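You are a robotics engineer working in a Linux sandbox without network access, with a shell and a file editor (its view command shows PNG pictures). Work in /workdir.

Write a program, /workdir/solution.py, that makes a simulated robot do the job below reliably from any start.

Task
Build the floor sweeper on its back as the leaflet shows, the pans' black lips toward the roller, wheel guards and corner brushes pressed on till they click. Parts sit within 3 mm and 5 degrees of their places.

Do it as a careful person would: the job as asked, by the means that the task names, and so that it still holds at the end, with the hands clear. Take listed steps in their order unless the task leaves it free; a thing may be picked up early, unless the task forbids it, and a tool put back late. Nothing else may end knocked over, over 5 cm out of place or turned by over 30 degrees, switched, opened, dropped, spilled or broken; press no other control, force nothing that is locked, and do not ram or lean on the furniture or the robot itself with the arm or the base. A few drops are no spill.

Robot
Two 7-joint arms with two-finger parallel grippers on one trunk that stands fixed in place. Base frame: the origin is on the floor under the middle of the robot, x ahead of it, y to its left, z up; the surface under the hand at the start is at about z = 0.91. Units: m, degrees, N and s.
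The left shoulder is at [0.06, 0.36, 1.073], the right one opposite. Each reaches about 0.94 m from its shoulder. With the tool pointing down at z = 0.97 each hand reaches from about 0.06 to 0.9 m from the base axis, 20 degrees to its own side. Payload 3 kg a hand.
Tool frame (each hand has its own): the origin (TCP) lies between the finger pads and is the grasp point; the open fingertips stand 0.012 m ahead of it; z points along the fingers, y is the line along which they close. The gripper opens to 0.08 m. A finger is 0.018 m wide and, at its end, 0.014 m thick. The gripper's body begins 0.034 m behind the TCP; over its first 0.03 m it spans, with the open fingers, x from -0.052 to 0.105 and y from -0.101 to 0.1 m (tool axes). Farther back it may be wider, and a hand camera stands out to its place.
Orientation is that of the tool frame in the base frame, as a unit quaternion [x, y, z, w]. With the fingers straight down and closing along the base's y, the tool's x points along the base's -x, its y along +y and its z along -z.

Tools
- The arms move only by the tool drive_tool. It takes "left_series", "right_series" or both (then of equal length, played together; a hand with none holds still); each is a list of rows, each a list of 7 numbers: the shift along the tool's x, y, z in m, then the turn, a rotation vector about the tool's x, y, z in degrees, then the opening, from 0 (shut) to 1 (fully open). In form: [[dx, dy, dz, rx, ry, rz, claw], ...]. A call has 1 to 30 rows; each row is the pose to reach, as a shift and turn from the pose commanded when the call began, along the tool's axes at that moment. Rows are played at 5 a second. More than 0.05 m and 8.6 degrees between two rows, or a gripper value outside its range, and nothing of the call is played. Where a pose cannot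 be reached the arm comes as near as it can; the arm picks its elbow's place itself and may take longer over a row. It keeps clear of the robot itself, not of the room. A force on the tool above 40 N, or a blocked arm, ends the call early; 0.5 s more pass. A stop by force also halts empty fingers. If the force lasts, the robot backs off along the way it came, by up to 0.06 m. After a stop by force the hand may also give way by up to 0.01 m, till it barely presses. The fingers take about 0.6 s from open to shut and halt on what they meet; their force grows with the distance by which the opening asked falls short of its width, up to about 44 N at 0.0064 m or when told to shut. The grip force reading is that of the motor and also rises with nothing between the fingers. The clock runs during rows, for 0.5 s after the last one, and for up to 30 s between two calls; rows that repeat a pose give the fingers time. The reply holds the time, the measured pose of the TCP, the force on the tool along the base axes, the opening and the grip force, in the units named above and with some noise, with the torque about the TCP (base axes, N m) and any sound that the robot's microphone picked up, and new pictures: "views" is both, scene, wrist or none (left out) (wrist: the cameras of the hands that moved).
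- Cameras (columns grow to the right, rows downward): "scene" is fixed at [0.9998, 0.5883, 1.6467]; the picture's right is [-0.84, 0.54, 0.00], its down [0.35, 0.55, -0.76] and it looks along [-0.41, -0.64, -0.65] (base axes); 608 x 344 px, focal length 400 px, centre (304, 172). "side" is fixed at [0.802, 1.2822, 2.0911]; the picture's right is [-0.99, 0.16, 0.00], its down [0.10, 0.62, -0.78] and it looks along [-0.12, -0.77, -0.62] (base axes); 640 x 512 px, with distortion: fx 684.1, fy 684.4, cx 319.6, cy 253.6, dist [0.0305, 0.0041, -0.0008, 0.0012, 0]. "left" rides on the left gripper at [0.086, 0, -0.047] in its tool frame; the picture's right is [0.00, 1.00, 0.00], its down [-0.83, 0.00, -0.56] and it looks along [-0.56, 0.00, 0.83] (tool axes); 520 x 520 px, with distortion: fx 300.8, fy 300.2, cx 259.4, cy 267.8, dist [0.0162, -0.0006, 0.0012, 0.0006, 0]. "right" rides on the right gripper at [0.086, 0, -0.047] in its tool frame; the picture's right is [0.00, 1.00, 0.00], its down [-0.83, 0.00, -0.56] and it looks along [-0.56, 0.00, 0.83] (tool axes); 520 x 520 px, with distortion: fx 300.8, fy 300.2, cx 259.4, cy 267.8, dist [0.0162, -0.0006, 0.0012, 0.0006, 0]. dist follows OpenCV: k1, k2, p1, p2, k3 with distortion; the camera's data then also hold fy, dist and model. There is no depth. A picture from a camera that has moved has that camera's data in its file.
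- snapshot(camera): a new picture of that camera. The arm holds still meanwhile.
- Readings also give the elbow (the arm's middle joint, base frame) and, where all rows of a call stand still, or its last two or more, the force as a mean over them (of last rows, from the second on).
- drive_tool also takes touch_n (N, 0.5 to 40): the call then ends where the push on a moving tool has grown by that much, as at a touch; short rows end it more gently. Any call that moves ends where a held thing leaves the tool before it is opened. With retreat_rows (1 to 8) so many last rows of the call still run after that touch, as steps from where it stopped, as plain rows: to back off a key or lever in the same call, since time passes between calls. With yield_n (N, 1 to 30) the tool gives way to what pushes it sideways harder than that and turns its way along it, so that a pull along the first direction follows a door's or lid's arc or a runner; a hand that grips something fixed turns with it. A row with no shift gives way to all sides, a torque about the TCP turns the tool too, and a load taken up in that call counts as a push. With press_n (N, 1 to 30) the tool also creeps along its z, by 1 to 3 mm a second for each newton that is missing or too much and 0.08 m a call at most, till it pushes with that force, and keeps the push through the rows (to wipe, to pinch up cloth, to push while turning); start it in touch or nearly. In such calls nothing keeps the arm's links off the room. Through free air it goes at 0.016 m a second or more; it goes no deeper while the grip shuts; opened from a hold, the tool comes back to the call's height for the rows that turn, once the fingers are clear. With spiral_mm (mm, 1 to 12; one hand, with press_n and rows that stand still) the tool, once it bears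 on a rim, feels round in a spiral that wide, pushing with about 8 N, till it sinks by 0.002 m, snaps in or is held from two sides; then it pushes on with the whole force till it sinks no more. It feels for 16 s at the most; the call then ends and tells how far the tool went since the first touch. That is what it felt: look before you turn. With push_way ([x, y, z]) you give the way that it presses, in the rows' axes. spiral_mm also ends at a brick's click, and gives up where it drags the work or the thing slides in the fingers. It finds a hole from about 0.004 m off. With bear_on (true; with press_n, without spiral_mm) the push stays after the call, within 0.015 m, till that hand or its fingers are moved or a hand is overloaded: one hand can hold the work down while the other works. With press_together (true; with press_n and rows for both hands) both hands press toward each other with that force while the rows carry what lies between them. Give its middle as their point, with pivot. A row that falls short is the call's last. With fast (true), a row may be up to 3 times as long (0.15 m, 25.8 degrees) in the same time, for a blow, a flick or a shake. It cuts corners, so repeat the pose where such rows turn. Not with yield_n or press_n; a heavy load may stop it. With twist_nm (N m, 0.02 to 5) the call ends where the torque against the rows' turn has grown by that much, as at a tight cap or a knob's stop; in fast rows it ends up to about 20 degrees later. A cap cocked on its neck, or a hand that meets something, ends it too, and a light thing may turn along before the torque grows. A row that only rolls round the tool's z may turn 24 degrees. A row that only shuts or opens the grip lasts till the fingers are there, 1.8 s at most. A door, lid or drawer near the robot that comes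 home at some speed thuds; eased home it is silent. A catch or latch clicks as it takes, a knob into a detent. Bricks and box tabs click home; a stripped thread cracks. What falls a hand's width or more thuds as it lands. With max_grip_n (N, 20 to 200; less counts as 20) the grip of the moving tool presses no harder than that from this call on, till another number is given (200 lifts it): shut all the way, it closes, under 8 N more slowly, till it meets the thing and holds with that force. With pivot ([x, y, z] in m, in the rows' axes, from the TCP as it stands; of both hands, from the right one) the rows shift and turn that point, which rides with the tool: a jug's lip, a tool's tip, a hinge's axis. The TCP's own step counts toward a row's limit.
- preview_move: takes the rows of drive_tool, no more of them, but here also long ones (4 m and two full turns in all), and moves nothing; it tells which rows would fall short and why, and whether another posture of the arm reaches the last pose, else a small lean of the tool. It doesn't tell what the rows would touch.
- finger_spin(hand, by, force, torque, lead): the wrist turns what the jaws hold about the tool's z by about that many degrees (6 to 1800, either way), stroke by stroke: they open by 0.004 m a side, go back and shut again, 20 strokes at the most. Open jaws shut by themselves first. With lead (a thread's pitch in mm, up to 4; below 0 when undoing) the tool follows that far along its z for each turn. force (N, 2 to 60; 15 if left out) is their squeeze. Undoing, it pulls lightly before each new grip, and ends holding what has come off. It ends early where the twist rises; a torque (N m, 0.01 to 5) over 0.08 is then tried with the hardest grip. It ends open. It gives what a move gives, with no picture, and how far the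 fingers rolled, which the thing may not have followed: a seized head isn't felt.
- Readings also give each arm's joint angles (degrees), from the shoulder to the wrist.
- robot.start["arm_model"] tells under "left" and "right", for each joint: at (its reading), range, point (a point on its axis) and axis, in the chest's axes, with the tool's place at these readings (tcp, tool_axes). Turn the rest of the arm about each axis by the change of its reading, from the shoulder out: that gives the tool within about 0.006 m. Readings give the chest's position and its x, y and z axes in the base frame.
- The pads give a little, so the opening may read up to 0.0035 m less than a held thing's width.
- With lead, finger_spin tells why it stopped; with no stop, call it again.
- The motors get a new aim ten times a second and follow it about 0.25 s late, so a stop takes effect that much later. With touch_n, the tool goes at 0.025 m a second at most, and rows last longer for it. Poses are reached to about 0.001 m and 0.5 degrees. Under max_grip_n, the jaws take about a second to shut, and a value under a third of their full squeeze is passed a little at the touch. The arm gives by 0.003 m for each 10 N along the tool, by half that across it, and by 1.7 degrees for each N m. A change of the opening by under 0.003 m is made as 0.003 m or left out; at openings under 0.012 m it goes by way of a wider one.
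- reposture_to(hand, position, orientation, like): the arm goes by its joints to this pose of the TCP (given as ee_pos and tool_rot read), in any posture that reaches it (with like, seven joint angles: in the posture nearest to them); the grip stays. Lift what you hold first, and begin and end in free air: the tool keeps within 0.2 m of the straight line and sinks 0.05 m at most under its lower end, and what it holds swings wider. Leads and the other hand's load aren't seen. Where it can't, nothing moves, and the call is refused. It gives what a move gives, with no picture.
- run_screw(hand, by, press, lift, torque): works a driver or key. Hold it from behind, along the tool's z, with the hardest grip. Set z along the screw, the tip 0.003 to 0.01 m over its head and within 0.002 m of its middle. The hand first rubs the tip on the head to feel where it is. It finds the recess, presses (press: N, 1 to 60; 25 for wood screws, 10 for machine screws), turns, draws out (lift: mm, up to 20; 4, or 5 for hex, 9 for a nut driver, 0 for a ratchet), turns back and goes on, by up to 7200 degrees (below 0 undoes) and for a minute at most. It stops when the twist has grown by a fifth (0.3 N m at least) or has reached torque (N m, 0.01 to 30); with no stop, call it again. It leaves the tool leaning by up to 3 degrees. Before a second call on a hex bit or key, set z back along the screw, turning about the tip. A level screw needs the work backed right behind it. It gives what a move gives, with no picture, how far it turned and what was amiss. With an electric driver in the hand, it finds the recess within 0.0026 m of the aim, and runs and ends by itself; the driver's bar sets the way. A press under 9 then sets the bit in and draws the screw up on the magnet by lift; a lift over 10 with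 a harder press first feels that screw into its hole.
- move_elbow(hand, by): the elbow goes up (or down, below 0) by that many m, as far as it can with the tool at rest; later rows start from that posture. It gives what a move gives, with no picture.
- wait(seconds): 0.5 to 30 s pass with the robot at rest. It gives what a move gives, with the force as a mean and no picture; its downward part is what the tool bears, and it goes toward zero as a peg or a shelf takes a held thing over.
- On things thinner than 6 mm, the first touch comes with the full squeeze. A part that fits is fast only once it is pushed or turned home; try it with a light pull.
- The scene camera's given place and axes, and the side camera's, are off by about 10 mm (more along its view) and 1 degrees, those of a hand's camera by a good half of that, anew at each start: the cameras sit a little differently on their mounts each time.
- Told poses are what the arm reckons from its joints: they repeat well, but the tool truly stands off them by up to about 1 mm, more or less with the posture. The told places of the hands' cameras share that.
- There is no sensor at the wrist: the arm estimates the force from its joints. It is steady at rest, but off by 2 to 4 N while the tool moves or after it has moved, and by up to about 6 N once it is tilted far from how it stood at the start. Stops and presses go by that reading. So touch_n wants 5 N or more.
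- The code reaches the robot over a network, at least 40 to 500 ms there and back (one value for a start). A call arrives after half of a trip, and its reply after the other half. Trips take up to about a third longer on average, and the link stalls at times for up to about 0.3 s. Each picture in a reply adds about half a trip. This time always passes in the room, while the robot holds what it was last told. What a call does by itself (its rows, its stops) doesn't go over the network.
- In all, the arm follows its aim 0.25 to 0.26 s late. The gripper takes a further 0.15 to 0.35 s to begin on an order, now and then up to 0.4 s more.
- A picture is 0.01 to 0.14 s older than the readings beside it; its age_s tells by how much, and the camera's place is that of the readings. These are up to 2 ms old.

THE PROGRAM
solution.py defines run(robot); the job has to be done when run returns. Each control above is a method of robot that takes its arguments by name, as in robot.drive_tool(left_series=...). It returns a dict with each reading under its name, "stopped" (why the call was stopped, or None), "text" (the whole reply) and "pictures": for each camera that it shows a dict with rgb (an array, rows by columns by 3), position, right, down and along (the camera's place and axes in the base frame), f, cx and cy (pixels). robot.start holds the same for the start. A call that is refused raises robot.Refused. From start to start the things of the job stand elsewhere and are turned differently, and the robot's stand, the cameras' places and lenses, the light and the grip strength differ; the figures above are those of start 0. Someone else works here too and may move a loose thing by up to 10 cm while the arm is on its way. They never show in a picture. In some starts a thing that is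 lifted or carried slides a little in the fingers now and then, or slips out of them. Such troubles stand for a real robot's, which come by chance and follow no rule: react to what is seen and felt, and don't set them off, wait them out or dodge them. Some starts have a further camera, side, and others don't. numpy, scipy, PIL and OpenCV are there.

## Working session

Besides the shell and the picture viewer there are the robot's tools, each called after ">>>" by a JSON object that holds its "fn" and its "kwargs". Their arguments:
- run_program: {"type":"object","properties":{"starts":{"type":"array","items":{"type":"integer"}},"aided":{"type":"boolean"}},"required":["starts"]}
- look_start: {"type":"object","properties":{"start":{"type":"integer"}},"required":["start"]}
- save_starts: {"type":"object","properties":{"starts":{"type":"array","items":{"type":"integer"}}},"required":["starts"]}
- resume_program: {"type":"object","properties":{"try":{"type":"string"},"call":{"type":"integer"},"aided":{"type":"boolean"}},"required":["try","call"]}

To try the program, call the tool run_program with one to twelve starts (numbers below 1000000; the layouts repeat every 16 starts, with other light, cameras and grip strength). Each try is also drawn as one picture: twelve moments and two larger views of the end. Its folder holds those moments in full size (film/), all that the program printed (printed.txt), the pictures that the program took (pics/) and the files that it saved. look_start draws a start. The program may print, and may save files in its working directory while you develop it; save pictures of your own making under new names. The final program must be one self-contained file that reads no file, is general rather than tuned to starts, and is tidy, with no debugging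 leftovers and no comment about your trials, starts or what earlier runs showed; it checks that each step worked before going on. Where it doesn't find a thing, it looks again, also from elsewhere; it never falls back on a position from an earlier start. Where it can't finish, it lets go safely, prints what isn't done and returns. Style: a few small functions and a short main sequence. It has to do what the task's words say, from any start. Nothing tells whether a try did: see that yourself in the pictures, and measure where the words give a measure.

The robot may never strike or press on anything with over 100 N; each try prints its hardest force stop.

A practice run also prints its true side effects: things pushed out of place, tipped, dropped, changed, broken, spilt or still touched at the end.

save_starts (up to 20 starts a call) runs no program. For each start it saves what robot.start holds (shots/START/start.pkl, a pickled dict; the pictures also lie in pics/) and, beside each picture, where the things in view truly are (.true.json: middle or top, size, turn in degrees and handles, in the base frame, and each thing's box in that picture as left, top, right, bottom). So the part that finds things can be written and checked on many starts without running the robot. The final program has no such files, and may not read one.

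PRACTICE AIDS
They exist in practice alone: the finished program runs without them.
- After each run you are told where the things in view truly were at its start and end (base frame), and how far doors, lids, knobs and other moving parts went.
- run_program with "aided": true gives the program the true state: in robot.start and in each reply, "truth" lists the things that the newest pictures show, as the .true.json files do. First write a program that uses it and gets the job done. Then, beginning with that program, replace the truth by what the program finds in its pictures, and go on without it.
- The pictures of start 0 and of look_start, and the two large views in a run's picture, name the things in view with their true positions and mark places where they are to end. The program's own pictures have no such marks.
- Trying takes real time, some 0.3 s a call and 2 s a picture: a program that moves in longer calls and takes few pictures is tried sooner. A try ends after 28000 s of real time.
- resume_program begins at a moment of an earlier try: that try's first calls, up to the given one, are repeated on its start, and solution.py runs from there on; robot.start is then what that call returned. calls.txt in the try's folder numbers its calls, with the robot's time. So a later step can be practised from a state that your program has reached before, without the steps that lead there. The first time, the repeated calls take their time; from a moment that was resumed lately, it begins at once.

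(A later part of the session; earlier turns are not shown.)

```bash
cd /workdir && cat src/c_search.py src/d_arm.py
```

```text
# ---------------------------------------------------------------- finding things

# A mark: a clue shows at this height on these patches (x, y, length, width) and not on those; in mm.
Mark = namedtuple("Mark", "clue height on off")


def rim(length, width, gap=3, band=6):
    """Four patches round a rectangle."""
    return [*[(0, s * (width + band + 2 * gap) / 2, length, band) for s in (1, -1)],
            *[(s * (length + band + 2 * gap) / 2, 0, band, width) for s in (1, -1)]]


def corners_of(x, y, length, width):
    return [(a * x, b * y, length, width) for a in (1, -1) for b in (1, -1)]


MARKS = {
    "bottle": [Mark("green", 20, [(0, 0, 50, 50)], []), Mark("green", 100, [(0, 0, 50, 50)], [])],
    "housing": [Mark("red", 30, [(0, 0, 250, 184)], rim(250, 184, 8, 25)),
                Mark("red", 33, corners_of(105, 112, 22, 26), corners_of(60, 120, 40, 20) + corners_of(150, 80, 24, 40))],
    "comb": [Mark("yellow", 6, [(0, 0, 168, 10)], rim(170, 12, 4, 8))],
    "roller": [Mark("dark", 30, [(0, 0, 156, 38)], rim(160, 50, 8, 10))],
    "rack": [Mark("wood", 25, [(0, 19, 280, 8), (0, -19, 280, 8)], rim(290, 56, 10, 10))],
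    "guard": [Mark("dark", 3, [(17, 0, 10, 180), (-17, 0, 10, 180), (0, 0, 24, 60)], rim(47, 184)),
              Mark("dark", 3, [(0, 0, 44, 60), (0, 88, 44, 6), (0, -88, 44, 6)], [(0, 58, 14, 42), (0, -58, 14, 42)])],
    "pan": [Mark("dark", 36, [(0, 0, 154, 4)], [(0, 13, 160, 10), (0, -13, 160, 10), (88, 0, 10, 14), (-88, 0, 10, 14)])],
    "brush": [Mark("blue", 6, [(0, 0, 26, 26)], rim(34, 34, 4, 6)), Mark("tuft", 22, [(0, 0, 26, 26)], rim(40, 40, 4, 6))],
}


def clues_in(view):
    """Maps from 0 to 1 of the colours that give parts away, and of where nothing hides the counter."""
    if not view.clues:
        red, green, blue = cv2.split(view.image)
        total = red + green + blue + 0.1
        warm = np.minimum(red - blue, green - blue) / total
        light = cv2.blur(cv2.dilate(cv2.blur(total, (5, 5)), np.ones((61, 61), np.uint8)), (61, 61))
        grey = 1 - ramp(np.ptp(view.image, axis=2) / (total + 0.3), 0.07, 0.14)
        rough = cv2.GaussianBlur(abs(total - cv2.GaussianBlur(total, (0, 0), 2)), (0, 0), 3) / light
        clear = np.ones(total.shape, np.float32)
        for solids, pose in view.blind:
            for solid in solids:
                hull = cv2.convexHull(view.project(moved(pose, solid.corners))[0].astype(np.int32))
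                cv2.fillConvexPoly(clear, hull, 0)
        detail = (cv2.GaussianBlur(total, (0, 0), 1.5) - cv2.GaussianBlur(total, (0, 0), 5)) / light
        view.clues = {"detail": np.clip(detail, -0.05, 0.05) * clear,
                      "green": ramp((green - np.maximum(red, blue)) / total, 0.05, 0.12),
                      "red": ramp(np.minimum(red - green, red - 2 * green + blue) / total, 0.02, 0.08),
                      "yellow": ramp(warm, 0.15, 0.23),
                      "wood": ramp(warm, 0.035, 0.07) * ramp((red - green) / total, 0.01, 0.04) * (warm < 0.22),
                      "blue": ramp((blue - red) / total, 0.06, 0.14),
                      "dark": (1 - ramp(total / light, 0.3, 0.55)) * grey,
                      "tuft": ramp(1 - total / light, 0.15, 0.35) * ramp(rough, 0.004, 0.015),
                      "clear": clear}
    return view.clues


def clue_map(views, clue, points):
    """A clue at points in the room, as the mean over the views that show them; near views count more."""
    total, weights = 0.0, 1e-9
    for view in views:
        pixels, inside = view.project(points)
        weight = inside * sample(clues_in(view)["clear"], pixels) / ((points - at(view.camera)) ** 2).sum(-1) ** 2
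        total, weights = total + weight * sample(clues_in(view)[clue], pixels), weights + weight
    return (total / weights).astype(np.float32)


def stencil(patches, yaw, cell):
    """A kernel that takes the mean over turned patches."""
    half = int(max((np.hypot(abs(x) + a / 2, abs(y) + b / 2) for x, y, a, b in patches), default=0) * MM / cell) + 1
    kernel = np.zeros((2 * half + 1, 2 * half + 1), np.uint8)
    for x, y, length, width in patches:
        corners = [(x + a * length / 2, y + b * width / 2, 0) for a, b in ((1, 1), (1, -1), (-1, -1), (-1, 1))]
        pixels = moved(turn(z=yaw), corners)[:, :2] * MM / cell + half
        cv2.fillConvexPoly(kernel, (pixels * 16).round().astype(np.int32), 1, shift=4)
    return kernel.astype(np.float32) / max(kernel.sum(), 1)


def search(views, marks, frame, size, yaws, count, cell=2.5 * MM):
    """The likeliest places of a thing on the counter round a frame, best first, as (merit, pose)."""
    xs, ys = (np.arange(-half, half, cell) for half in size)
    ground = np.stack([*np.meshgrid(xs, ys), np.zeros((len(ys), len(xs)))], -1)
    maps = {key: clue_map(views, key[0], moved(frame, ground + (0, 0, key[1] * MM))) for key in {m[:2] for m in marks}}
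    merits = np.ones((len(yaws), len(ys), len(xs)), np.float32)
    for merit, yaw in zip(merits, yaws):
        for mark in marks:
            on, off = (cv2.filter2D(maps[mark[:2]], -1, stencil(patches, yaw, cell), borderType=cv2.BORDER_CONSTANT)
                       for patches in (mark.on, mark.off))
            merit *= np.maximum(on - off, 0) ** (1 / len(marks))
    found, best = [], merits.max(0)
    for _ in range(count):
        row, column = np.unravel_index(best.argmax(), best.shape)
        yaw = yaws[merits[:, row, column].argmax()]
        found.append((best[row, column], frame @ shift(xs[column], ys[row]) @ turn(z=yaw)))
        cv2.circle(best, (int(column), int(row)), int(0.025 / cell), 0, -1)
    return found


def find_leaflet(views, housing, cell=5 * MM):
    """The leaflet leans behind the housing, on the plane where its print agrees between the views."""
    xs, heights = np.meshgrid(np.arange(-0.6, 0.6, cell), np.arange(0, 0.25, cell))
    sheet = np.stack([xs, heights * LEAFLET_LEAN, heights], -1)
    found = []
    for y, yaw in itertools.product(np.arange(0.13, 0.42, cell), range(-8, 9, 2)):
        foot = housing @ shift(y=y) @ turn(z=yaw)
        seen = [view.project(moved(foot, sheet)) for view in views]
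        layers = np.array([sample(clues_in(view)["detail"], pixels) * inside for view, (pixels, inside) in zip(views, seen)])
        agreement = np.convolve((layers.sum(0) ** 2 - (layers ** 2).sum(0)).sum(0), np.ones(int(0.43 / cell)), "same")
        found.append((agreement.max(), foot @ shift(x=xs[0, agreement.argmax()])))
    return max(found, key=first)[1]


# ---------------------------------------------------------------- arms

DOWN = turn(y=180)
OPEN = 0.08


HAND = [Solid([(a * x, b * y, z) for x, y, z in ((15, 93, -34.5), (18, 98, -37), (19, 101, -43), (22, 102, -70), (32, 100, -110))
               for a in (1, -1) for b in (1, -1)], "vague"),
        box((-52, -20), 17, (-80, -42), "vague"), box((70, 107), 16, (-84, -47), "vague")]


@functools.cache
def fingers(width, margin=0.0):
    """The two fingers at an opening, in the tool's frame."""
    inner = width / MM / 2
    rings = [(12 + margin, 9, 14), (-5, 9, 14.5), (-20, 11, 22), (-36, 11, 25)]
    return mirrored([Solid([(side * (half + margin), y, z) for z, half, thick in pair for side in (1, -1)
                            for y in (inner - margin, inner + thick + margin)], "vague")
                     for pair in itertools.pairwise(rings)], 1)


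def skin(solids):
    """Points on the edges of solids, and on their faces toward z."""
    x, y = np.mgrid[-110:110:7, -110:110:7].reshape(2, -1) * MM
    points = np.vstack([rows for s in solids for rows in (s.corners, s.edges[::2, :3], np.c_[x, y, s.top(np.eye(4), x, y)])])
    return points[np.isfinite(points[:, 2])]


@functools.cache
def jaws_skin(width):
    return skin(fingers(width))


HAND_SKIN = skin(HAND)


def stance(point, yaw, lean=(0, 0, 0)):
    """A tool's pose: a yaw, 0 with the camera toward -x, then a lean from straight down as a rotation vector."""
    return shift(*point) @ turn(z=yaw) @ turn(*lean) @ DOWN


def yaw_and_lean(pose):
    axis = np.cross([0, 0, -1], pose[:3, 2])
    lean = unit(axis) * np.degrees(np.arctan2(np.linalg.norm(axis), -pose[2, 2]))
    yaw = heading((turn(*-lean) @ pose @ DOWN)[:3, 0])
    return yaw, moved(turn(z=-yaw), lean)


class Arm:
    def __init__(self, robot, side):
        self.robot, self.side = robot, side
        self.outward = 1 if side == "left" else -1
        self.shoulder = np.add(robot.start["chest position"], robot.start["arm_model"][side]["point"][1])
        self.read(robot.start)
        self.aim, self.opening, self.heard = self.pose, OPEN, ""
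        self.told_mount = inverse(self.pose) @ camera_pose(robot.start["pictures"][side])
        self.mount = self.told_mount
        self.load, self.held = None, None

    def read(self, reply):
        self.pose = shift(*reply[self.side + "_ee_pos"])
        self.pose[:3, :3] = Rotation.from_quat(reply[self.side + "_tool_rot"]).as_matrix()
        self.width = reply[self.side + "_width"]
        self.reply = reply

    def body(self):
        """Points on the hand and on what it holds, in the tool's frame."""
        load = [moved(self.held, solid.edges[:, :3]) for solid in SHAPES[self.load.kind]] if self.load else []
        return np.vstack([HAND_SKIN, jaws_skin(round(self.width, 3)), *load])

    def wrist(self, poses):
        """For poses: the wrist's distance from the shoulder, and the last joint's angle from its middle."""
        x, y, z = np.einsum("...ij,...i->j...", poses[..., :3, :3], poses[..., :3, 3] - self.shoulder)
        return np.hypot(np.hypot(x, y) - 0.088, z - 0.207), (heading((-x, -y)) - 180 + 45 * self.outward) % 360 - 180

    def reaches(self, poses):
        distance, twist = self.wrist(poses)
        return (0.235 < distance) & (distance < 0.7185) & (abs(twist) < 154)

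    def between(self, start, goal, pace):
        """Poses along the straight way to the goal, turning the way that the last joint allows."""
        (yaw_a, lean_a), (yaw_b, lean_b) = yaw_and_lean(start), yaw_and_lean(goal)
        swing = heading(at(goal) - self.shoulder) - heading(at(start) - self.shoulder)
        rough = self.wrist(goal)[1] - self.wrist(start)[1] + swing
        spin = rough + (yaw_b - yaw_a - rough + 180) % 360 - 180
        count = int(max(apart(start, goal) / pace, (abs(spin) + np.linalg.norm(lean_b - lean_a)) / 7.5)) + 1
        return [stance(at(start) + k * (at(goal) - at(start)), yaw_a + k * spin, lean_a + k * (lean_b - lean_a))
                for k in np.arange(1, count + 1) / count]

    def path(self, *poses, pace=0.04):
        return [pose for a, b in itertools.pairwise(poses) for pose in self.between(a, b, pace)]

    def play(self, poses, **options):
        """Drives through poses, a row for each. Returns why it was stopped, or None."""
        for start in range(0, len(poses), 22):
            origin, batch = inverse(self.aim), poses[start:start + 22]
            rows = [[*to_steps(origin @ pose).tolist(), self.opening / OPEN] for pose in batch]
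            self.read(self.robot.drive_tool(**{self.side + "_series": rows}, **options))
            self.heard += str(self.reply.get("heard", ""))
            # Rows count from the commanded pose, which is not told; it lies between the asked and the measured one.
            miss = to_steps(inverse(batch[-1]) @ self.pose)
            on_track = np.linalg.norm(miss[:3]) < 1.5 * MM and np.linalg.norm(miss[3:]) < 1 and not self.reply["stopped"]
            self.aim = batch[-1] @ from_steps(0.4 * miss) if on_track else self.pose
            if self.reply["stopped"]:
                break
        return self.reply["stopped"]

    def move(self, *goals, pace=0.04, **options):
        return self.play(self.path(self.aim, *goals, pace=pace), **options)

    def press(self, force, rows=10, **options):
        """Pushes straight down with a force."""
        return self.play([self.aim] * rows, press_n=force, push_way=(-self.aim[2, :3]).tolist(), **options)

    def grip(self, opening):
        self.opening = opening
        self.play([self.aim] * 2)

    def view(self, picture):
        margin = 8 if self.mount is self.told_mount else 1.5
        tool = camera_pose(picture) @ inverse(self.told_mount)
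        return View(picture, tool @ self.mount, tool, [(fingers(round(self.width, 3), margin), tool)])

    def look(self):
        view = self.view(self.robot.snapshot(camera=self.side)["pictures"][self.side])
        if self.load:
            self.load.pose = view.tool @ self.held
        return view

    def parked(self):
        bearing = 70 * self.outward
        return stance(self.shoulder + moved(turn(z=bearing), (0.32, 0, 0.02)), bearing)
```

```bash
cd /workdir && cat src/e_plan.py src/f_bench.py
```

```text
# ---------------------------------------------------------------- the parts and how to hold them

@dataclass(eq=False)
class Thing:
    """Something on the counter; seat is its pose in the housing's frame once it is built in."""
    kind: str
    pose: np.ndarray
    seat: np.ndarray = None


class Relief:
    """How high things stand on the counter round the housing, on a millimetre grid."""

    def __init__(self, housing, things):
        self.to_grid = shift(0.75, 0.5) @ turn(z=-heading(housing[:3, 0])) @ shift(*-at(housing)[:2], -COUNTER_Z)
        heights = np.zeros((1100, 1500), np.float32)
        for solids, pose in things:
            for solid in solids:
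                cells = np.clip(moved(self.to_grid @ pose, solid.corners)[:, 1::-1] / MM, 0, np.subtract(heights.shape, 1))
                area = tuple(slice(int(low), int(high) + 1) for low, high in zip(cells.min(0), cells.max(0)))
                y, x = np.mgrid[area] * MM
                heights[area] = np.maximum(heights[area], solid.top(self.to_grid @ pose, x, y))
        self.swollen = [cv2.dilate(heights, cv2.getStructuringElement(cv2.MORPH_ELLIPSE, (n, n))) for n in (3, 11)]

    def room(self, pose, points):
        """How far points at a pose are above everything, if that were 1 mm wider, and if it were 5 mm wider."""
        x, y, z = moved(self.to_grid @ pose, points).T
        rows, columns = np.clip(y / MM + 0.5, 0, 1099).astype(int), np.clip(x / MM + 0.5, 0, 1499).astype(int)
        return [(z - heights[rows, columns]).min() for heights in self.swollen]


# The fingers pass a part's width along its y and close with their tips no lower than tips (mm in its frame).
# They may do so off the middle along its x, leaning about y and rolled about x. Twins leave it looking the same.
# Depth is how far above its seat it can first meet the housing.
Kind = namedtuple("Kind", "seats twins depth width tips offsets leans rolls")


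def seats(xs, ys, z, yaw=0):
    return [shift(x * MM, y * MM, z * MM) @ turn(z=yaw) for x in xs for y in ys]


def up_to(limit, step):
    return range(-limit, limit + 1, step)


ENDS = [turn(z=0), turn(z=180)]
KINDS = {
    "comb": Kind(seats([0], [0], 4), ENDS, 36, 11.5, 1.5, up_to(80, 10), up_to(40, 5), up_to(12, 2)),
    "roller": Kind(seats([0], [0], 34.5), ENDS, 10, 41.5, -8, up_to(60, 15), up_to(40, 5), up_to(42, 1)),
    "pan": Kind(seats([0], [58.5], 4) + seats([0], [-58.5], 4, 180), ENDS[:1], 36, 7.5, 37.5, up_to(10, 10), up_to(30, 5), up_to(6, 3)),
    "wheel": Kind(seats([-105.5, 105.5], [58, -58], 32, 90), [end @ turn(y=a) for end in ENDS for a in up_to(30, 15)],
                  15, 14, 10, [0], [0], [0]),
    "guard": Kind(seats([-105.5, 105.5], [0], 40), ENDS, 16, 32.5, 5.5, [0], up_to(20, 10), [0]),
    "brush": Kind(seats([-105, 105], [115, -115], 32), [turn(z=a) for a in range(0, 360, 15)], 9, 35, 1.5, [0], up_to(30, 10), [0]),
}
SPARE = 7 * MM
HOVER = 55 * MM

# A plan takes the part as if it were turned by twin, with the tool at grasp in that frame, to a target in the housing's.
Plan = namedtuple("Plan", "cost arm part twin grasp target")
NO_PLAN = Plan(np.inf, None, None, None, None, None)


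@functools.cache
def grasps(kind):
    """The ways to hold a part, as (cost, the tool's pose in the part's frame), the plainest first."""
    spec, ways = KINDS[kind], []
    for offset, lean, end, higher in itertools.product(spec.offsets, spec.leans, ENDS, (0, 1.5, 3, 4.5)):
        pose = turn(y=lean) @ end @ DOWN
        height = spec.tips + higher - moved(pose, [(-9, 0, 12), (9, 0, 12)])[:, 2].min()
        ways.append((abs(offset) / 20 + abs(lean) / 10 + higher ** 2 / 6, shift(offset * MM, 0, height * MM) @ pose))
    return sorted(ways, key=first)


def hazard(pose, jaws, relief):
    """How near the hand comes to things at a pose and on its way there; infinite if it would meet them."""
    hand, wide_hand = np.min([relief.room(pose @ shift(z=-back), HAND_SKIN) for back in (0, 0.02, HOVER)], axis=0)
    tips, wide_tips = relief.room(pose, jaws) if hand > 0.7 * MM else (0, 0)
    return 8 * MM / hand + (wide_hand < 0) + 0.5 * (wide_tips < 0) if tips > 0.7 * MM else np.inf


def easiest(arm, poses, costs, limit, jaws, relief):
    """Of some poses with their costs, the least awkward one that stays under a limit, as (cost, index)."""
    distance, twist = arm.wrist(poses)
    costs = costs + (twist / 150) ** 2 + 3 * (1 + poses[:, 2, 2]) + ramp(distance, 0.7, 0.72)
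    costs[~(arm.reaches(poses) & arm.reaches(shift(z=HOVER) @ poses))] = np.inf
    best = np.inf, 0
    for index in np.argsort(costs):
        if costs[index] >= min(best[0], limit):
            break
        best = min(best, (costs[index] + hazard(poses[index], jaws, relief), index))
    return best


def plan(bench, part, targets, arms, relief):
    """The best arm and grasp to take a part from where it lies to one of the targets."""
    spec, best = KINDS[part.kind], NO_PLAN
    jaws = jaws_skin(round(spec.width * MM + SPARE, 3))
    turns = np.array([twin @ turn(x=roll) for twin in spec.twins for roll in spec.rolls])
    rolling = np.tile(np.abs(spec.rolls) / (20 if part.kind == "roller" else 4), len(spec.twins))
    places = np.array([target @ twin for target in targets for twin in spec.twins])
    for (cost, grasp), arm in itertools.product(grasps(part.kind), arms):
        cost += 0.7 * (arm is not bench.active)
        if cost < best.cost:
            cost, take = easiest(arm, part.pose @ turns @ grasp, cost + rolling, best.cost, jaws, relief)
        if cost < best.cost:
            cost, place = easiest(arm, bench.housing.pose @ places @ grasp, cost, best.cost, jaws, relief)
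        if cost < best.cost:
            best = Plan(cost, arm, part, turns[take], grasp, places[place])
    return best


# ---------------------------------------------------------------- the bench

CRUISE = 68 * MM
CEILING = COUNTER_Z + 0.18


def raised(pose, body):
    """The pose, lifted until the body's points pass over all parts."""
    return shift(z=max(COUNTER_Z + CRUISE - moved(pose, body)[:, 2].min(), 0)) @ pose


class Trouble(Exception):
    """A step went wrong in a way that calls for a new look and a new try."""


class Bench:
    """What is known of the counter, and the arms that work at it."""

    def __init__(self, robot):
        self.robot = robot
        self.arms = [Arm(robot, side) for side in ("left", "right")]
        self.active = None
        self.housing = Thing("housing", None)
        self.things = [self.housing]

    def all(self, kind):
        return [thing for thing in self.things if thing.kind == kind]

    def solids(self, *but):
        return [(SHAPES[thing.kind], thing.pose) for thing in self.things if thing not in but]

    def relief(self, *but):
        return Relief(self.housing.pose, self.solids(*but, *(arm.load for arm in self.arms)))

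    def set_housing(self, pose):
        self.housing.pose = pose
        for thing in self.things:
            if thing.seat is not None:
                thing.pose = pose @ thing.seat

    def use(self, arm):
        """Makes room for an arm by parking the other."""
        if self.active not in (None, arm):
            self.travel(self.active, self.active.parked())
        self.active = arm

    def route(self, arm, goal):
        """Poses that rise, pass over the parts and clear of tall things, and come down at the goal."""
        body, relief, frame = arm.body(), self.relief(), self.housing.pose

        def drawn_in(pose, x=None):
            u, v, w = moved(inverse(frame), at(pose))
            return shift(*moved(frame, (u if x is None else x, min(v, -0.03), w)) - at(pose)) @ pose

        start, end, routes = raised(arm.aim, body), raised(goal, body), []
        for stops in ([], [drawn_in(start)], [drawn_in(end)], [drawn_in(start), drawn_in(end)],
                      [drawn_in(start, 0)], [drawn_in(end, 0)], [drawn_in(start, 0), drawn_in(end, 0)]):
            poses = [raised(pose, body) for pose in arm.path(start, *stops, end)]
            room = min(min(relief.room(pose, body)[1] for pose in poses), 10 * MM)
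            routes.append((room - 0.01 * sum(not arm.reaches(pose) for pose in poses), poses))
            if routes[-1][0] >= 10 * MM:
                break
        return arm.path(arm.aim, start) + max(routes, key=first)[1] + arm.path(end, goal)

    def travel(self, arm, goal):
        if arm.play(self.route(arm, goal)):
            raise Trouble(f"the {arm.side} arm was stopped on its way: {arm.reply['stopped']}")

    def vantage(self, arm, target, turns, pitches, height=0.17):
        """The first free pose from which a hand's camera sees the target, or None."""
        relief, toward = self.relief(), heading(target - arm.shoulder)
        for pitch, yaw in itertools.product(pitches, turns):
            pose = stance((0, 0, 0), toward + yaw, (0, -pitch, 0))
            eye, sight = moved(pose, at(arm.mount)), moved(pose, (-0.45, 0, 0.89))
            pose = shift(*target - eye + sight * (COUNTER_Z + height + eye[2] - target[2]) / sight[2]) @ pose
            if arm.reaches(pose) and relief.room(pose, arm.body())[1] > 0.03:
                return pose
        return None

    def inspect(self, arm, target, turns=(0, 40, -40), pitches=(-20, -10, 0, 10, 20, 30), height=0.17):
        """A list with a view of the target, which is empty if the arm cannot get one."""
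        pose = self.vantage(arm, target, turns, pitches, height)
        if pose is None:
            return []
        self.use(arm)
        self.travel(arm, pose)
        return [arm.look()]


# ---------------------------------------------------------------- the first look round

def glimpse_housing(bench):
    """The housing's rough place from the fixed cameras, with its y away from the robot."""
    picture = bench.robot.snapshot(camera="scene")["pictures"]["scene"]
    pose = search([View(picture, camera_pose(picture))], MARKS["housing"], shift(0.55, 0, COUNTER_Z), (0.6, 0.9),
                  range(0, 180, 5), 1, 8 * MM)[0][1]
    return pose if pose[:2, 1] @ at(pose)[:2] > 0 else pose @ turn(z=180)


def solve_mount(arm, views, fits, housing):
    """The camera's mount and the housing's pose that agree best with fits from several sides, and the misses."""
    corners = np.array([(x, y, 0.04) for x in (-0.1, 0.1) for y in (-0.1, 0.1)])
    seen = [moved(inverse(view.camera) @ found.pose, corners) for view, found in zip(views, fits)]

    def poses(x):
        return arm.told_mount @ from_steps(x[:6]), housing @ shift(*x[6:8]) @ turn(z=x[8])

    def misses(x):
        mount, pose = poses(x)
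        return np.array([moved(v.tool @ mount, points) - moved(pose, corners) for v, points in zip(views, seen)]) / MM

    x = least_squares(lambda x: np.r_[misses(x).ravel(), x[:3] / 0.01, x[3:6]], np.zeros(9), loss="cauchy",
                      x_scale=[MM] * 3 + [0.1] * 3 + [MM] * 2 + [0.1]).x
    return *poses(x), np.sqrt((misses(x) ** 2).mean((1, 2)))


def calibrate(bench, arm):
    """Measures how a hand's camera sits, from views of the housing. Returns them, or none if they disagree."""
    views, shape, housing = [], SHAPES["housing"], bench.housing.pose
    for yaw, pitch in ((0, -15), (0, 15), (-60, -10), (-110, -10), (30, 10), (70, -25), (110, -10), (150, -10)):
        target = moved(housing, (0, 0, 0.03))
        yaw += heading(housing[:3, 1]) - heading(target - arm.shoulder)
        views += bench.inspect(arm, target, [yaw], [pitch], 0.175)
        if len(views) == 1:
            housing = search(views, MARKS["housing"], housing, (0.3, 0.3), up_to(15, 3), 1, 4 * MM)[0][1]
    if len(views) < 3:
        return []
    guesses = [search([view], MARKS["housing"], housing, (0.22, 0.22), up_to(8, 2), 1, 4 * MM)[0][1] for view in views]
    fits = [fit(v, shape, guess, (10, 10, 10, 1.5, 1.5, 3), windows=(20, 14, 10, 6, 3, 2)) for v, guess in zip(views, guesses)]
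    for _ in range(2):
        good = [k for k in range(len(fits)) if fits[k].score > 0.75 * max(found.score for found in fits)]
        arm.mount, housing, misses = solve_mount(arm, [views[k] for k in good], [fits[k] for k in good], housing)
        views = [arm.view(view.picture) for view in views]
        fits = [fit(view, shape, housing, (3, 3, 3, 1, 1, 1), windows=(8, 5, 3, 2)) for view in views]
    note("calibrated", arm, housing, misses, fits)
    if len(misses) < 3 or np.median(misses) > 1 or np.median([found.score for found in fits]) < 0.6:
        return []
    bench.set_housing(housing)
    return views


# Where a thing's own frame lies from the frame of its marks, and the step between the turns that are tried.
RESTS = {"roller": [shift(z=30 * MM)], "pan": [end @ shift(y=25 * MM) for end in ENDS]}
YAW_STEPS = {"comb": 3, "pan": 3, "rack": 4, "guard": 5, "roller": 6, "brush": 180}
FLAT = (5, 5, 0.4, 0.3, 0.3, 4)
GOOD = 0.5


def doubt_of(kind, doubt):
    """A doubt without the turn that leaves a round part as it is."""
    axis = {"roller": 3, "wheel": 4, "brush": 5}.get(kind)
    return [0.01 if k == axis else value for k, value in enumerate(doubt)]


def measure(views, kind, guess, doubt, others):
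    """Fits a thing in the two views that show it best. Returns the better pose with their mean score."""
    points = moved(guess, np.vstack([solid.corners for solid in SHAPES[kind]]))

    def worth(view):
        pixels, inside = view.project(points)
        shown = np.mean(inside * sample(clues_in(view)["clear"], pixels[None])[0])
        return shown ** 3 * unit(at(guess) - at(view.camera))[2] ** 2 / apart(view.camera, guess)

    ranked = sorted(views, key=worth, reverse=True)
    fits = [fit(view, SHAPES[kind], guess, doubt_of(kind, doubt), others)
            for view in ranked[:2] if worth(view) >= 0.5 * worth(ranked[0])]
    return max(fits, key=lambda found: found.score)._replace(score=np.mean([found.score for found in fits]))


def is_free(relief, kind, pose):
    """Whether nothing known stands where this thing is to be."""
    tops = np.vstack([(solid.corners + solid.middle) / 2 for solid in SHAPES[kind]])
    return relief.room(pose, tops)[0] > -2 * MM


def discover(bench, views, kind, count, frame, size):
    """Adds up to so many things of a kind to the bench, from those that the views show round a frame."""
    relief, others, found = bench.relief(), bench.solids(), []
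    for merit, place in search(views, MARKS[kind], frame, size, range(-90, 90, YAW_STEPS[kind]), count + 4, 3 * MM):
        for guess in (place @ rest for rest in RESTS.get(kind, [np.eye(4)])):
            if is_free(relief, kind, guess):
                seen = measure(views, kind, guess, FLAT, others)
                found.append((merit * seen.score, seen))
    note("discover", bench, kind, found)
    wanted = len(bench.all(kind)) + count
    for merit, seen in sorted(found, key=first, reverse=True):
        if len(bench.all(kind)) < wanted and seen.score > GOOD and merit > 0.12 and is_free(bench.relief(), kind, seen.pose):
            bench.things.append(Thing(kind, seen.pose))


def take_stock(bench, views):
    """Looks in the views for whatever is still missing."""
    frame, size = bench.housing.pose @ shift(y=0.05), (0.55, 0.38)
    for kind in ("rack", "roller", "guard", "pan", "comb", "brush"):
        missing = (len(KINDS[kind].seats) if kind in KINDS else 1) - len(bench.all(kind))
        if missing:
            discover(bench, views, kind, missing, frame, size)
    if not bench.all("cradle"):
        bench.things += [Thing("cradle", roller.pose @ shift(z=-30 * MM)) for roller in bench.all("roller")]
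    for rack, x in itertools.product(bench.all("rack"), (-114, -38, 38, 114)):
        guess = rack.pose @ shift(x * MM, 0, 32 * MM)
        if all(apart(guess, wheel.pose) > 0.02 for wheel in bench.all("wheel")) and len(bench.all("wheel")) < 4:
            seen = measure(views, "wheel", guess, (2, 2, 0.5, 1, 1, 2), bench.solids())
            note("discover", bench, "wheel", [(seen.score, seen)])
            if seen.score > 0.35:
                bench.things.append(Thing("wheel", seen.pose))


def look_over(bench, arm, turns):
    """Views of the counter round the housing, where this arm is the nearest."""
    spots = [(-0.26, -0.1), (-0.26, 0.03), (-0.26, 0.16), (-0.03, 0.18), (0, -0.15),
             (0.2, -0.1), (0.34, -0.1), (0.34, 0.05), (0.33, 0.22), (0.18, 0.13)]
    targets = [moved(bench.housing.pose, (x, y, 0.02)) for x, y in spots]
    return [view for target in targets if arm is min(bench.arms, key=lambda a: np.linalg.norm(a.shoulder - target))
            for view in bench.inspect(arm, target, turns)]


def look_at_leaflet(bench, arm):
    """Finds the tall things behind the housing, from three views side by side."""
    frame, views = bench.housing.pose, []
    for x in (-0.06, 0.06, 0.18):
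        poses = [stance(moved(frame, (x, y, 0.17)), heading(frame[:3, 1]), (0, -30, 0)) for y in (0, 0.05, -0.06, 0.1)]
        for pose in [pose for pose in poses if arm.reaches(pose)][:1]:
            bench.travel(arm, pose)
            views.append(arm.look())
    bench.things.append(Thing("leaflet", find_leaflet(views, frame)))
    merit, pose = search(views, MARKS["bottle"], frame @ shift(y=0.25), (0.55, 0.25), [0], 1, 5 * MM)[0]
    if merit > 0.4:
        bench.things.append(Thing("bottle", pose))
    return views


def survey(bench):
    """Calibrates the hands that reach the housing, and finds everything on the counter."""
    for arm in bench.arms:
        arm.move(shift(z=min(CEILING - at(arm.pose)[2], 0)) @ arm.pose)
    bench.housing.pose = glimpse_housing(bench)
    bench.arms.sort(key=lambda arm: np.linalg.norm(arm.shoulder - at(bench.housing.pose)))
    bench.active, views = bench.arms[1], []
    bench.arms = [arm for arm in bench.arms if np.linalg.norm(arm.shoulder - at(bench.housing.pose)) < 0.85]
    for arm in bench.arms:
        views += calibrate(bench, arm)
        if not bench.all("leaflet"):
            views += look_at_leaflet(bench, arm)
        views += look_over(bench, arm, (0, 40, -40))
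    note("views", bench, views)
    take_stock(bench, views)
```

```bash
cd /workdir && cat src/g_work.py x/debug.py lg.py show.py zoom.py
```

```text
# ---------------------------------------------------------------- taking and fitting parts

# Guesses of how a part sits in the fingers: how much better each must fit, its doubt, and where edges are sought.
HOLDS = [(0.0, (1, 1, 0.2, 0.2, 0.05, 0.4), (6, 4, 3, 2)), (0.06, (4, 1, 0.2, 0.2, 0.05, 0.4), (24, 16, 10, 6, 3, 2)),
         (0.18, (6, 1, 6, 0.3, 10, 0.4), (24, 16, 10, 6, 3, 2))]
CLICKING = ("guard", "brush")


def sighted(bench, view, thing, doubt=FLAT, windows=(12, 8, 5, 3, 2), tag="see"):
    """Fits a thing round where it is thought to be."""
    found = fit(view, SHAPES[thing.kind], thing.pose, doubt_of(thing.kind, doubt), bench.solids(thing), windows)
    note("fit", tag, view, thing.kind, thing.pose, found, bench.solids(thing))
    return found


def check_hold(bench, arm, view):
    """Measures how the held part sits in the fingers."""
    part = arm.load
    if abs(arm.width - KINDS[part.kind].width * MM) > 5 * MM:
        raise Trouble(f"the {part.kind} is not between the fingers")
    fits = [(sighted(bench, view, part, doubt, windows, tag="held%d" % (100 * margin)), margin) for margin, doubt, windows in HOLDS]
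    found = max(fits, key=lambda entry: entry[0].score - entry[1])[0]
    if found.score > 0.35:
        part.pose, arm.held = found.pose, inverse(view.tool) @ found.pose


def take(bench, way):
    """Picks a part up and lifts it clear."""
    arm, part = way.arm, way.part
    bench.use(arm)
    arm.opening = KINDS[part.kind].width * MM + SPARE
    bench.travel(arm, part.pose @ way.twin @ way.grasp @ shift(z=-HOVER))
    found = sighted(bench, arm.look(), part, tag="pick")
    if found.score < 0.35:
        raise Trouble(f"the {part.kind} is not where it was")
    part.pose = found.pose
    goal = part.pose @ way.twin @ way.grasp
    arm.move(goal @ shift(z=-HOVER))
    if arm.move(goal, pace=0.005, touch_n=8):
        raise Trouble(f"the fingers met something on their way to the {part.kind}")
    arm.grip(0)
    note("gripped", part.kind, arm.width, arm.reply[arm.side + "_grip_force"], inverse(goal) @ arm.pose)
    x, _, z, _, lean, _ = to_steps(inverse(arm.pose) @ goal)
    arm.load, arm.held = part, from_steps((x, 0, z, 0, lean, 0)) @ inverse(way.grasp)
    free = shift(z=0.015) @ goal
    arm.play(arm.path(goal, free, pace=0.005) + arm.path(free, raised(free, arm.body()), pace=0.015))
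    check_hold(bench, arm, arm.look())


def lower(arm, target):
    """Lowers the held part onto a target, feeling for the way in if it lands on a rim. Returns whether it got there."""
    def height():
        return at(arm.pose @ arm.held)[2] - at(target)[2]

    goal = target @ inverse(arm.held) @ shift(*ERR.pop() if ERR else (0, 0, 0))
    near = shift(z=(KINDS[arm.load.kind].depth + 6) * MM) @ goal
    above = shift(z=at(arm.aim)[2] - at(goal)[2]) @ goal
    arm.move(above)
    arm.play(arm.path(above, near, pace=0.005) + arm.path(near, shift(z=-4 * MM) @ goal, pace=0.002), touch_n=6)
    note("down", inverse(target) @ arm.pose @ arm.held, arm.reply[arm.side + "_torque"])
    limit, before = (4.3 if arm.load.kind in CLICKING else 3.3) * MM, np.inf
    while limit < height() < before - 2 * MM:
        before = height()
        arm.press(10, spiral_mm=4)
        note("spiral", inverse(target) @ arm.pose @ arm.held, arm.width)
    return height() < limit


def put(bench, way):
    """Sets the held part down at its target and lets go."""
    arm, part = way.arm, way.part
    arm.heard = ""
    for _ in range(4):
        bench.travel(arm, raised(bench.housing.pose @ way.target @ inverse(arm.held), arm.body()))
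        view = arm.look()
        check_hold(bench, arm, view)
        found = sighted(bench, view, bench.housing, tag="place")
        if found.score < 0.35:
            raise Trouble("the housing is not where it was")
        bench.set_housing(found.pose)
        if lower(arm, bench.housing.pose @ way.target):
            break
    else:
        raise Trouble(f"the {part.kind} does not go in")
    arm.grip(KINDS[part.kind].width * MM + SPARE)
    arm.load, part.seat = None, way.target
    bench.set_housing(bench.housing.pose)
    arm.move(arm.aim @ shift(z=-HOVER), pace=0.015)
    view = arm.look()
    bench.set_housing(sighted(bench, view, bench.housing, tag="after").pose)
    sighted(bench, view, part, (2, 2, 3, 2, 3, 2), tag="after")


def click_home(bench, arm, part):
    """Presses on a part's top with the shut fingertips until it clicks."""
    top = moved(part.pose, (0, 0, max(solid.corners[:, 2].max() for solid in SHAPES[part.kind])))
    tips = moved(arm.aim, [(x * MM, 0, 12 * MM) for x in (-9, 9)])
    lowest = tips[tips[:, 2] < tips[:, 2].min() + 1 * MM].mean(0)
    goal = shift(*top - lowest) @ arm.aim
    arm.grip(0)
    arm.move(shift(z=8 * MM) @ goal)
    arm.move(shift(z=-4 * MM) @ goal, pace=0.002, touch_n=6)
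    note("top", inverse(goal) @ arm.pose)
    for force in (10, 14, 18, 22, 26, 30):
        if "snap" not in arm.heard:
            arm.press(force)
            note("pressed", force, inverse(goal) @ arm.pose, arm.reply[arm.side + "_contact_force"])
    arm.move(shift(z=0.02) @ goal, pace=0.005)


def free_seats(bench, kind):
    taken = [part.seat for part in bench.all(kind) if part.seat is not None]
    return [seat for seat in KINDS[kind].seats if all(apart(seat, other) > 0.01 for other in taken)]


def choose(bench, kind):
    """The next move for a kind of part: the easiest of those that share the parts out best among the seats."""
    parts, seats = [part for part in bench.all(kind) if part.seat is None], free_seats(bench, kind)
    reliefs = [bench.relief(part) for part in parts]
    ways = [[plan(bench, part, [seat], bench.arms, relief) for seat in seats] for part, relief in zip(parts, reliefs)]
    rows, columns = linear_sum_assignment([[min(way.cost, 100) for way in row] for row in ways])
    return min((ways[row][column] for row, column in zip(rows, columns)), key=first)


ERR = []


def run(robot):
    bench = Bench(robot)
    survey(bench)
    for kind in KINDS:
        for _ in KINDS[kind].seats:
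            way = choose(bench, kind)
            if way.arm is None:
                print("no way for", kind)
                break
            note("plan", kind, way.arm.side, way.cost, way.twin, way.grasp, way.target)
            try:
                take(bench, way)
                put(bench, way)
                if kind in CLICKING:
                    click_home(bench, way.arm, way.part)
            except Trouble as trouble:
                print(trouble)
                return


import pickle, time
LOG = open("log.txt", "w", buffering=1)
def fmt(T):
    s = to_steps(T); return '[%.1f %.1f %.1f | %.2f %.2f %.2f]' % (*s[:3] * 1000, *s[3:])
def say(*a): print(*a, file=LOG)
COUNT = itertools.count()
def keep(tag, view, things, others):
    k = next(COUNT)
    pic = dict(view.picture); pic["rgb"] = cv2.imencode(".png", pic["rgb"])[1]
    names = {id(v): n for n, v in SHAPES.items()}
    pickle.dump(dict(tag=tag, pic=pic, camera=view.camera, tool=view.tool, blind=[([(s.corners / MM) for s in ss], T) for ss, T in view.blind],
                     things=things, others=[(names[id(s)], T) for s, T in others]), open("k%03d_%s.pkl" % (k, tag), "wb"))
    return k
def note(what, *a):
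    if what == "calibrated":
        arm, H, misses, fits = a
        say("cal", arm.side, fmt(inverse(arm.told_mount) @ arm.mount), fmt(H), misses.round(2), [round(float(f.score), 2) for f in fits])
    elif what == "discover":
        b, kind, found = a
        say("  ", kind, *["%.2f/%.2f(%d,%d)" % (m, f.score, *(at(inverse(b.housing.pose) @ f.pose)[:2] * 1000)) for m, f in sorted(found, key=first, reverse=True)[:7]])
    elif what == "views":
        b, views = a
        for v in views: keep("survey", v, [(t.kind, t.pose) for t in b.things], [])
        say("views", len(views), [(t.kind, fmt(inverse(b.housing.pose) @ t.pose)) for t in b.things[1:]])
    elif what == "fit":
        tag, view, kind, guess, found, others = a
        k = keep(tag + "_" + kind, view, [(kind, found.pose)], others)
        mid = moved(found.pose, (0, 0, MID[kind] * MM)); tr = [np.subtract(t["centre"], mid) for t in TRUTH if t["name"].endswith(kind)]
        d = min(tr, key=np.linalg.norm) @ found.pose[:3, :3] * 1000 if tr else None
        say("   k%d" % k, tag, kind, "%.2f n%d" % (found.score, found.seen), found.support[[0, 1, 2, 4]].round(1), fmt(inverse(guess) @ found.pose), "" if d is None else "T%s" % d.round().astype(int))
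    else:
        say(what, *[fmt(x) if isinstance(x, np.ndarray) and x.shape == (4, 4) else round(x, 4) if isinstance(x, float) else x for x in a])
MID = dict(comb=4.5, roller=0, pan=24, wheel=0, guard=7, brush=12, housing=24.5, rack=18)
TRUTH = []
_run = run
class Spy:
    def __init__(s, robot): s.r = robot; s.start = robot.start; s.Refused = robot.Refused
    def __getattr__(s, n): return getattr(s.r, n)
    def snapshot(s, **k):
        r = s.r.snapshot(**k); t = r.get("truth")
        if t: TRUTH[:] = t["things"] if isinstance(t, dict) and "things" in t else [x for v in t.values() for x in (v["things"] if isinstance(v, dict) else v)] if isinstance(t, dict) else t
        return r
    def drive_tool(s, **k):
        r = s.r.drive_tool(**k); st = r["stopped"]
        if r.get("heard"): say("      HEARD", r["heard"])
        if st and "as much as was asked" not in st: say("      STOP", r["clock"], st[:260])
        if "spiral_mm" in k: say("      SPIRAL", [l for l in r["text"].split("\n") if not l.startswith(("left", "right", "chest", "clock"))])
        return r
def run(robot): _run(Spy(robot))
import sys,glob,re
# lg.py RUNGLOB [from] [to] : compact log
for d in sorted(glob.glob('/workdir/runs/'+sys.argv[1]+'*')):
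    print('==',d.split('/')[-1]); L=open(d+'/log.txt').read().split('\n'); out=[]; held=[]
    for l in L:
        m=re.match(r'\s+k(\d+) (held\d+) (\w+) ([\d.]+) n\d+ \[.*?\] (\[.*?\]) ?(T.*)?',l)
        if m:
            held.append(m)
            if len(held)==3:
                b=max(held,key=lambda m:float(m[4])-int(m[2][4:])/100); out.append('   k%s %s %s %s %s'%(b[1],b[2],'/'.join(h[4][1:] for h in held),b[5],b[6] or '')); held=[]
        elif re.match(r'   [a-z]+ |views|      STOP.*it sank|      SPIRAL',l) or not l: continue
        else: out.append(re.sub(r' n\d+ \[.*?\]','',l).replace('-0.0 ','0 ').replace('-0.00','0').replace('0.00','0').replace(' 0.0 ',' 0 '))
    a=int(sys.argv[2]) if len(sys.argv)>2 else 0; b=int(sys.argv[3]) if len(sys.argv)>3 else None
    print('\n'.join(x[:200] for x in out[a:b]))
from dev import *
import sys
run,cols,zoom=sys.argv[1],int(sys.argv[2]),float(sys.argv[3]); ims=[];L=[]
for a in sys.argv[4:]:
    for f in ([kf(run,int(a))] if a.isdigit() else sorted(glob.glob(f'runs/{run}/k*_{a}.pkl'))):
        v=loadk(f); ims.append(draw(v,[(SHAPES[k],T) for k,T in v.things],v.others,zoom)); L.append(f.split('/')[-1][:-4])
mont(ims,'v/a.png',cols,1,L)
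from dev import *
import sys
# zoom.py RUN cols zoom size  k[:cx,cy] ...
run,cols,zoom,size=sys.argv[1],int(sys.argv[2]),float(sys.argv[3]),int(sys.argv[4]); ims=[];L=[]
for a in sys.argv[5:]:
    k,*c=a.split(':'); f=kf(run,int(k)); v=loadk(f)
    im=draw(v,[(SHAPES[k],T) for k,T in v.things],v.others,zoom,crop=None if c else size)
    if c:
        x,y=(int(int(q)*zoom) for q in c[0].split(',')); x,y=(int(np.clip(q,size//2,im.shape[0]-size//2)) for q in (x,y)); im=np.ascontiguousarray(im[y-size//2:y+size//2,x-size//2:x+size//2])
    ims.append(im); L.append(f.split('/')[-1][:-4])
mont(ims,'v/a.png',cols,1,L)
```

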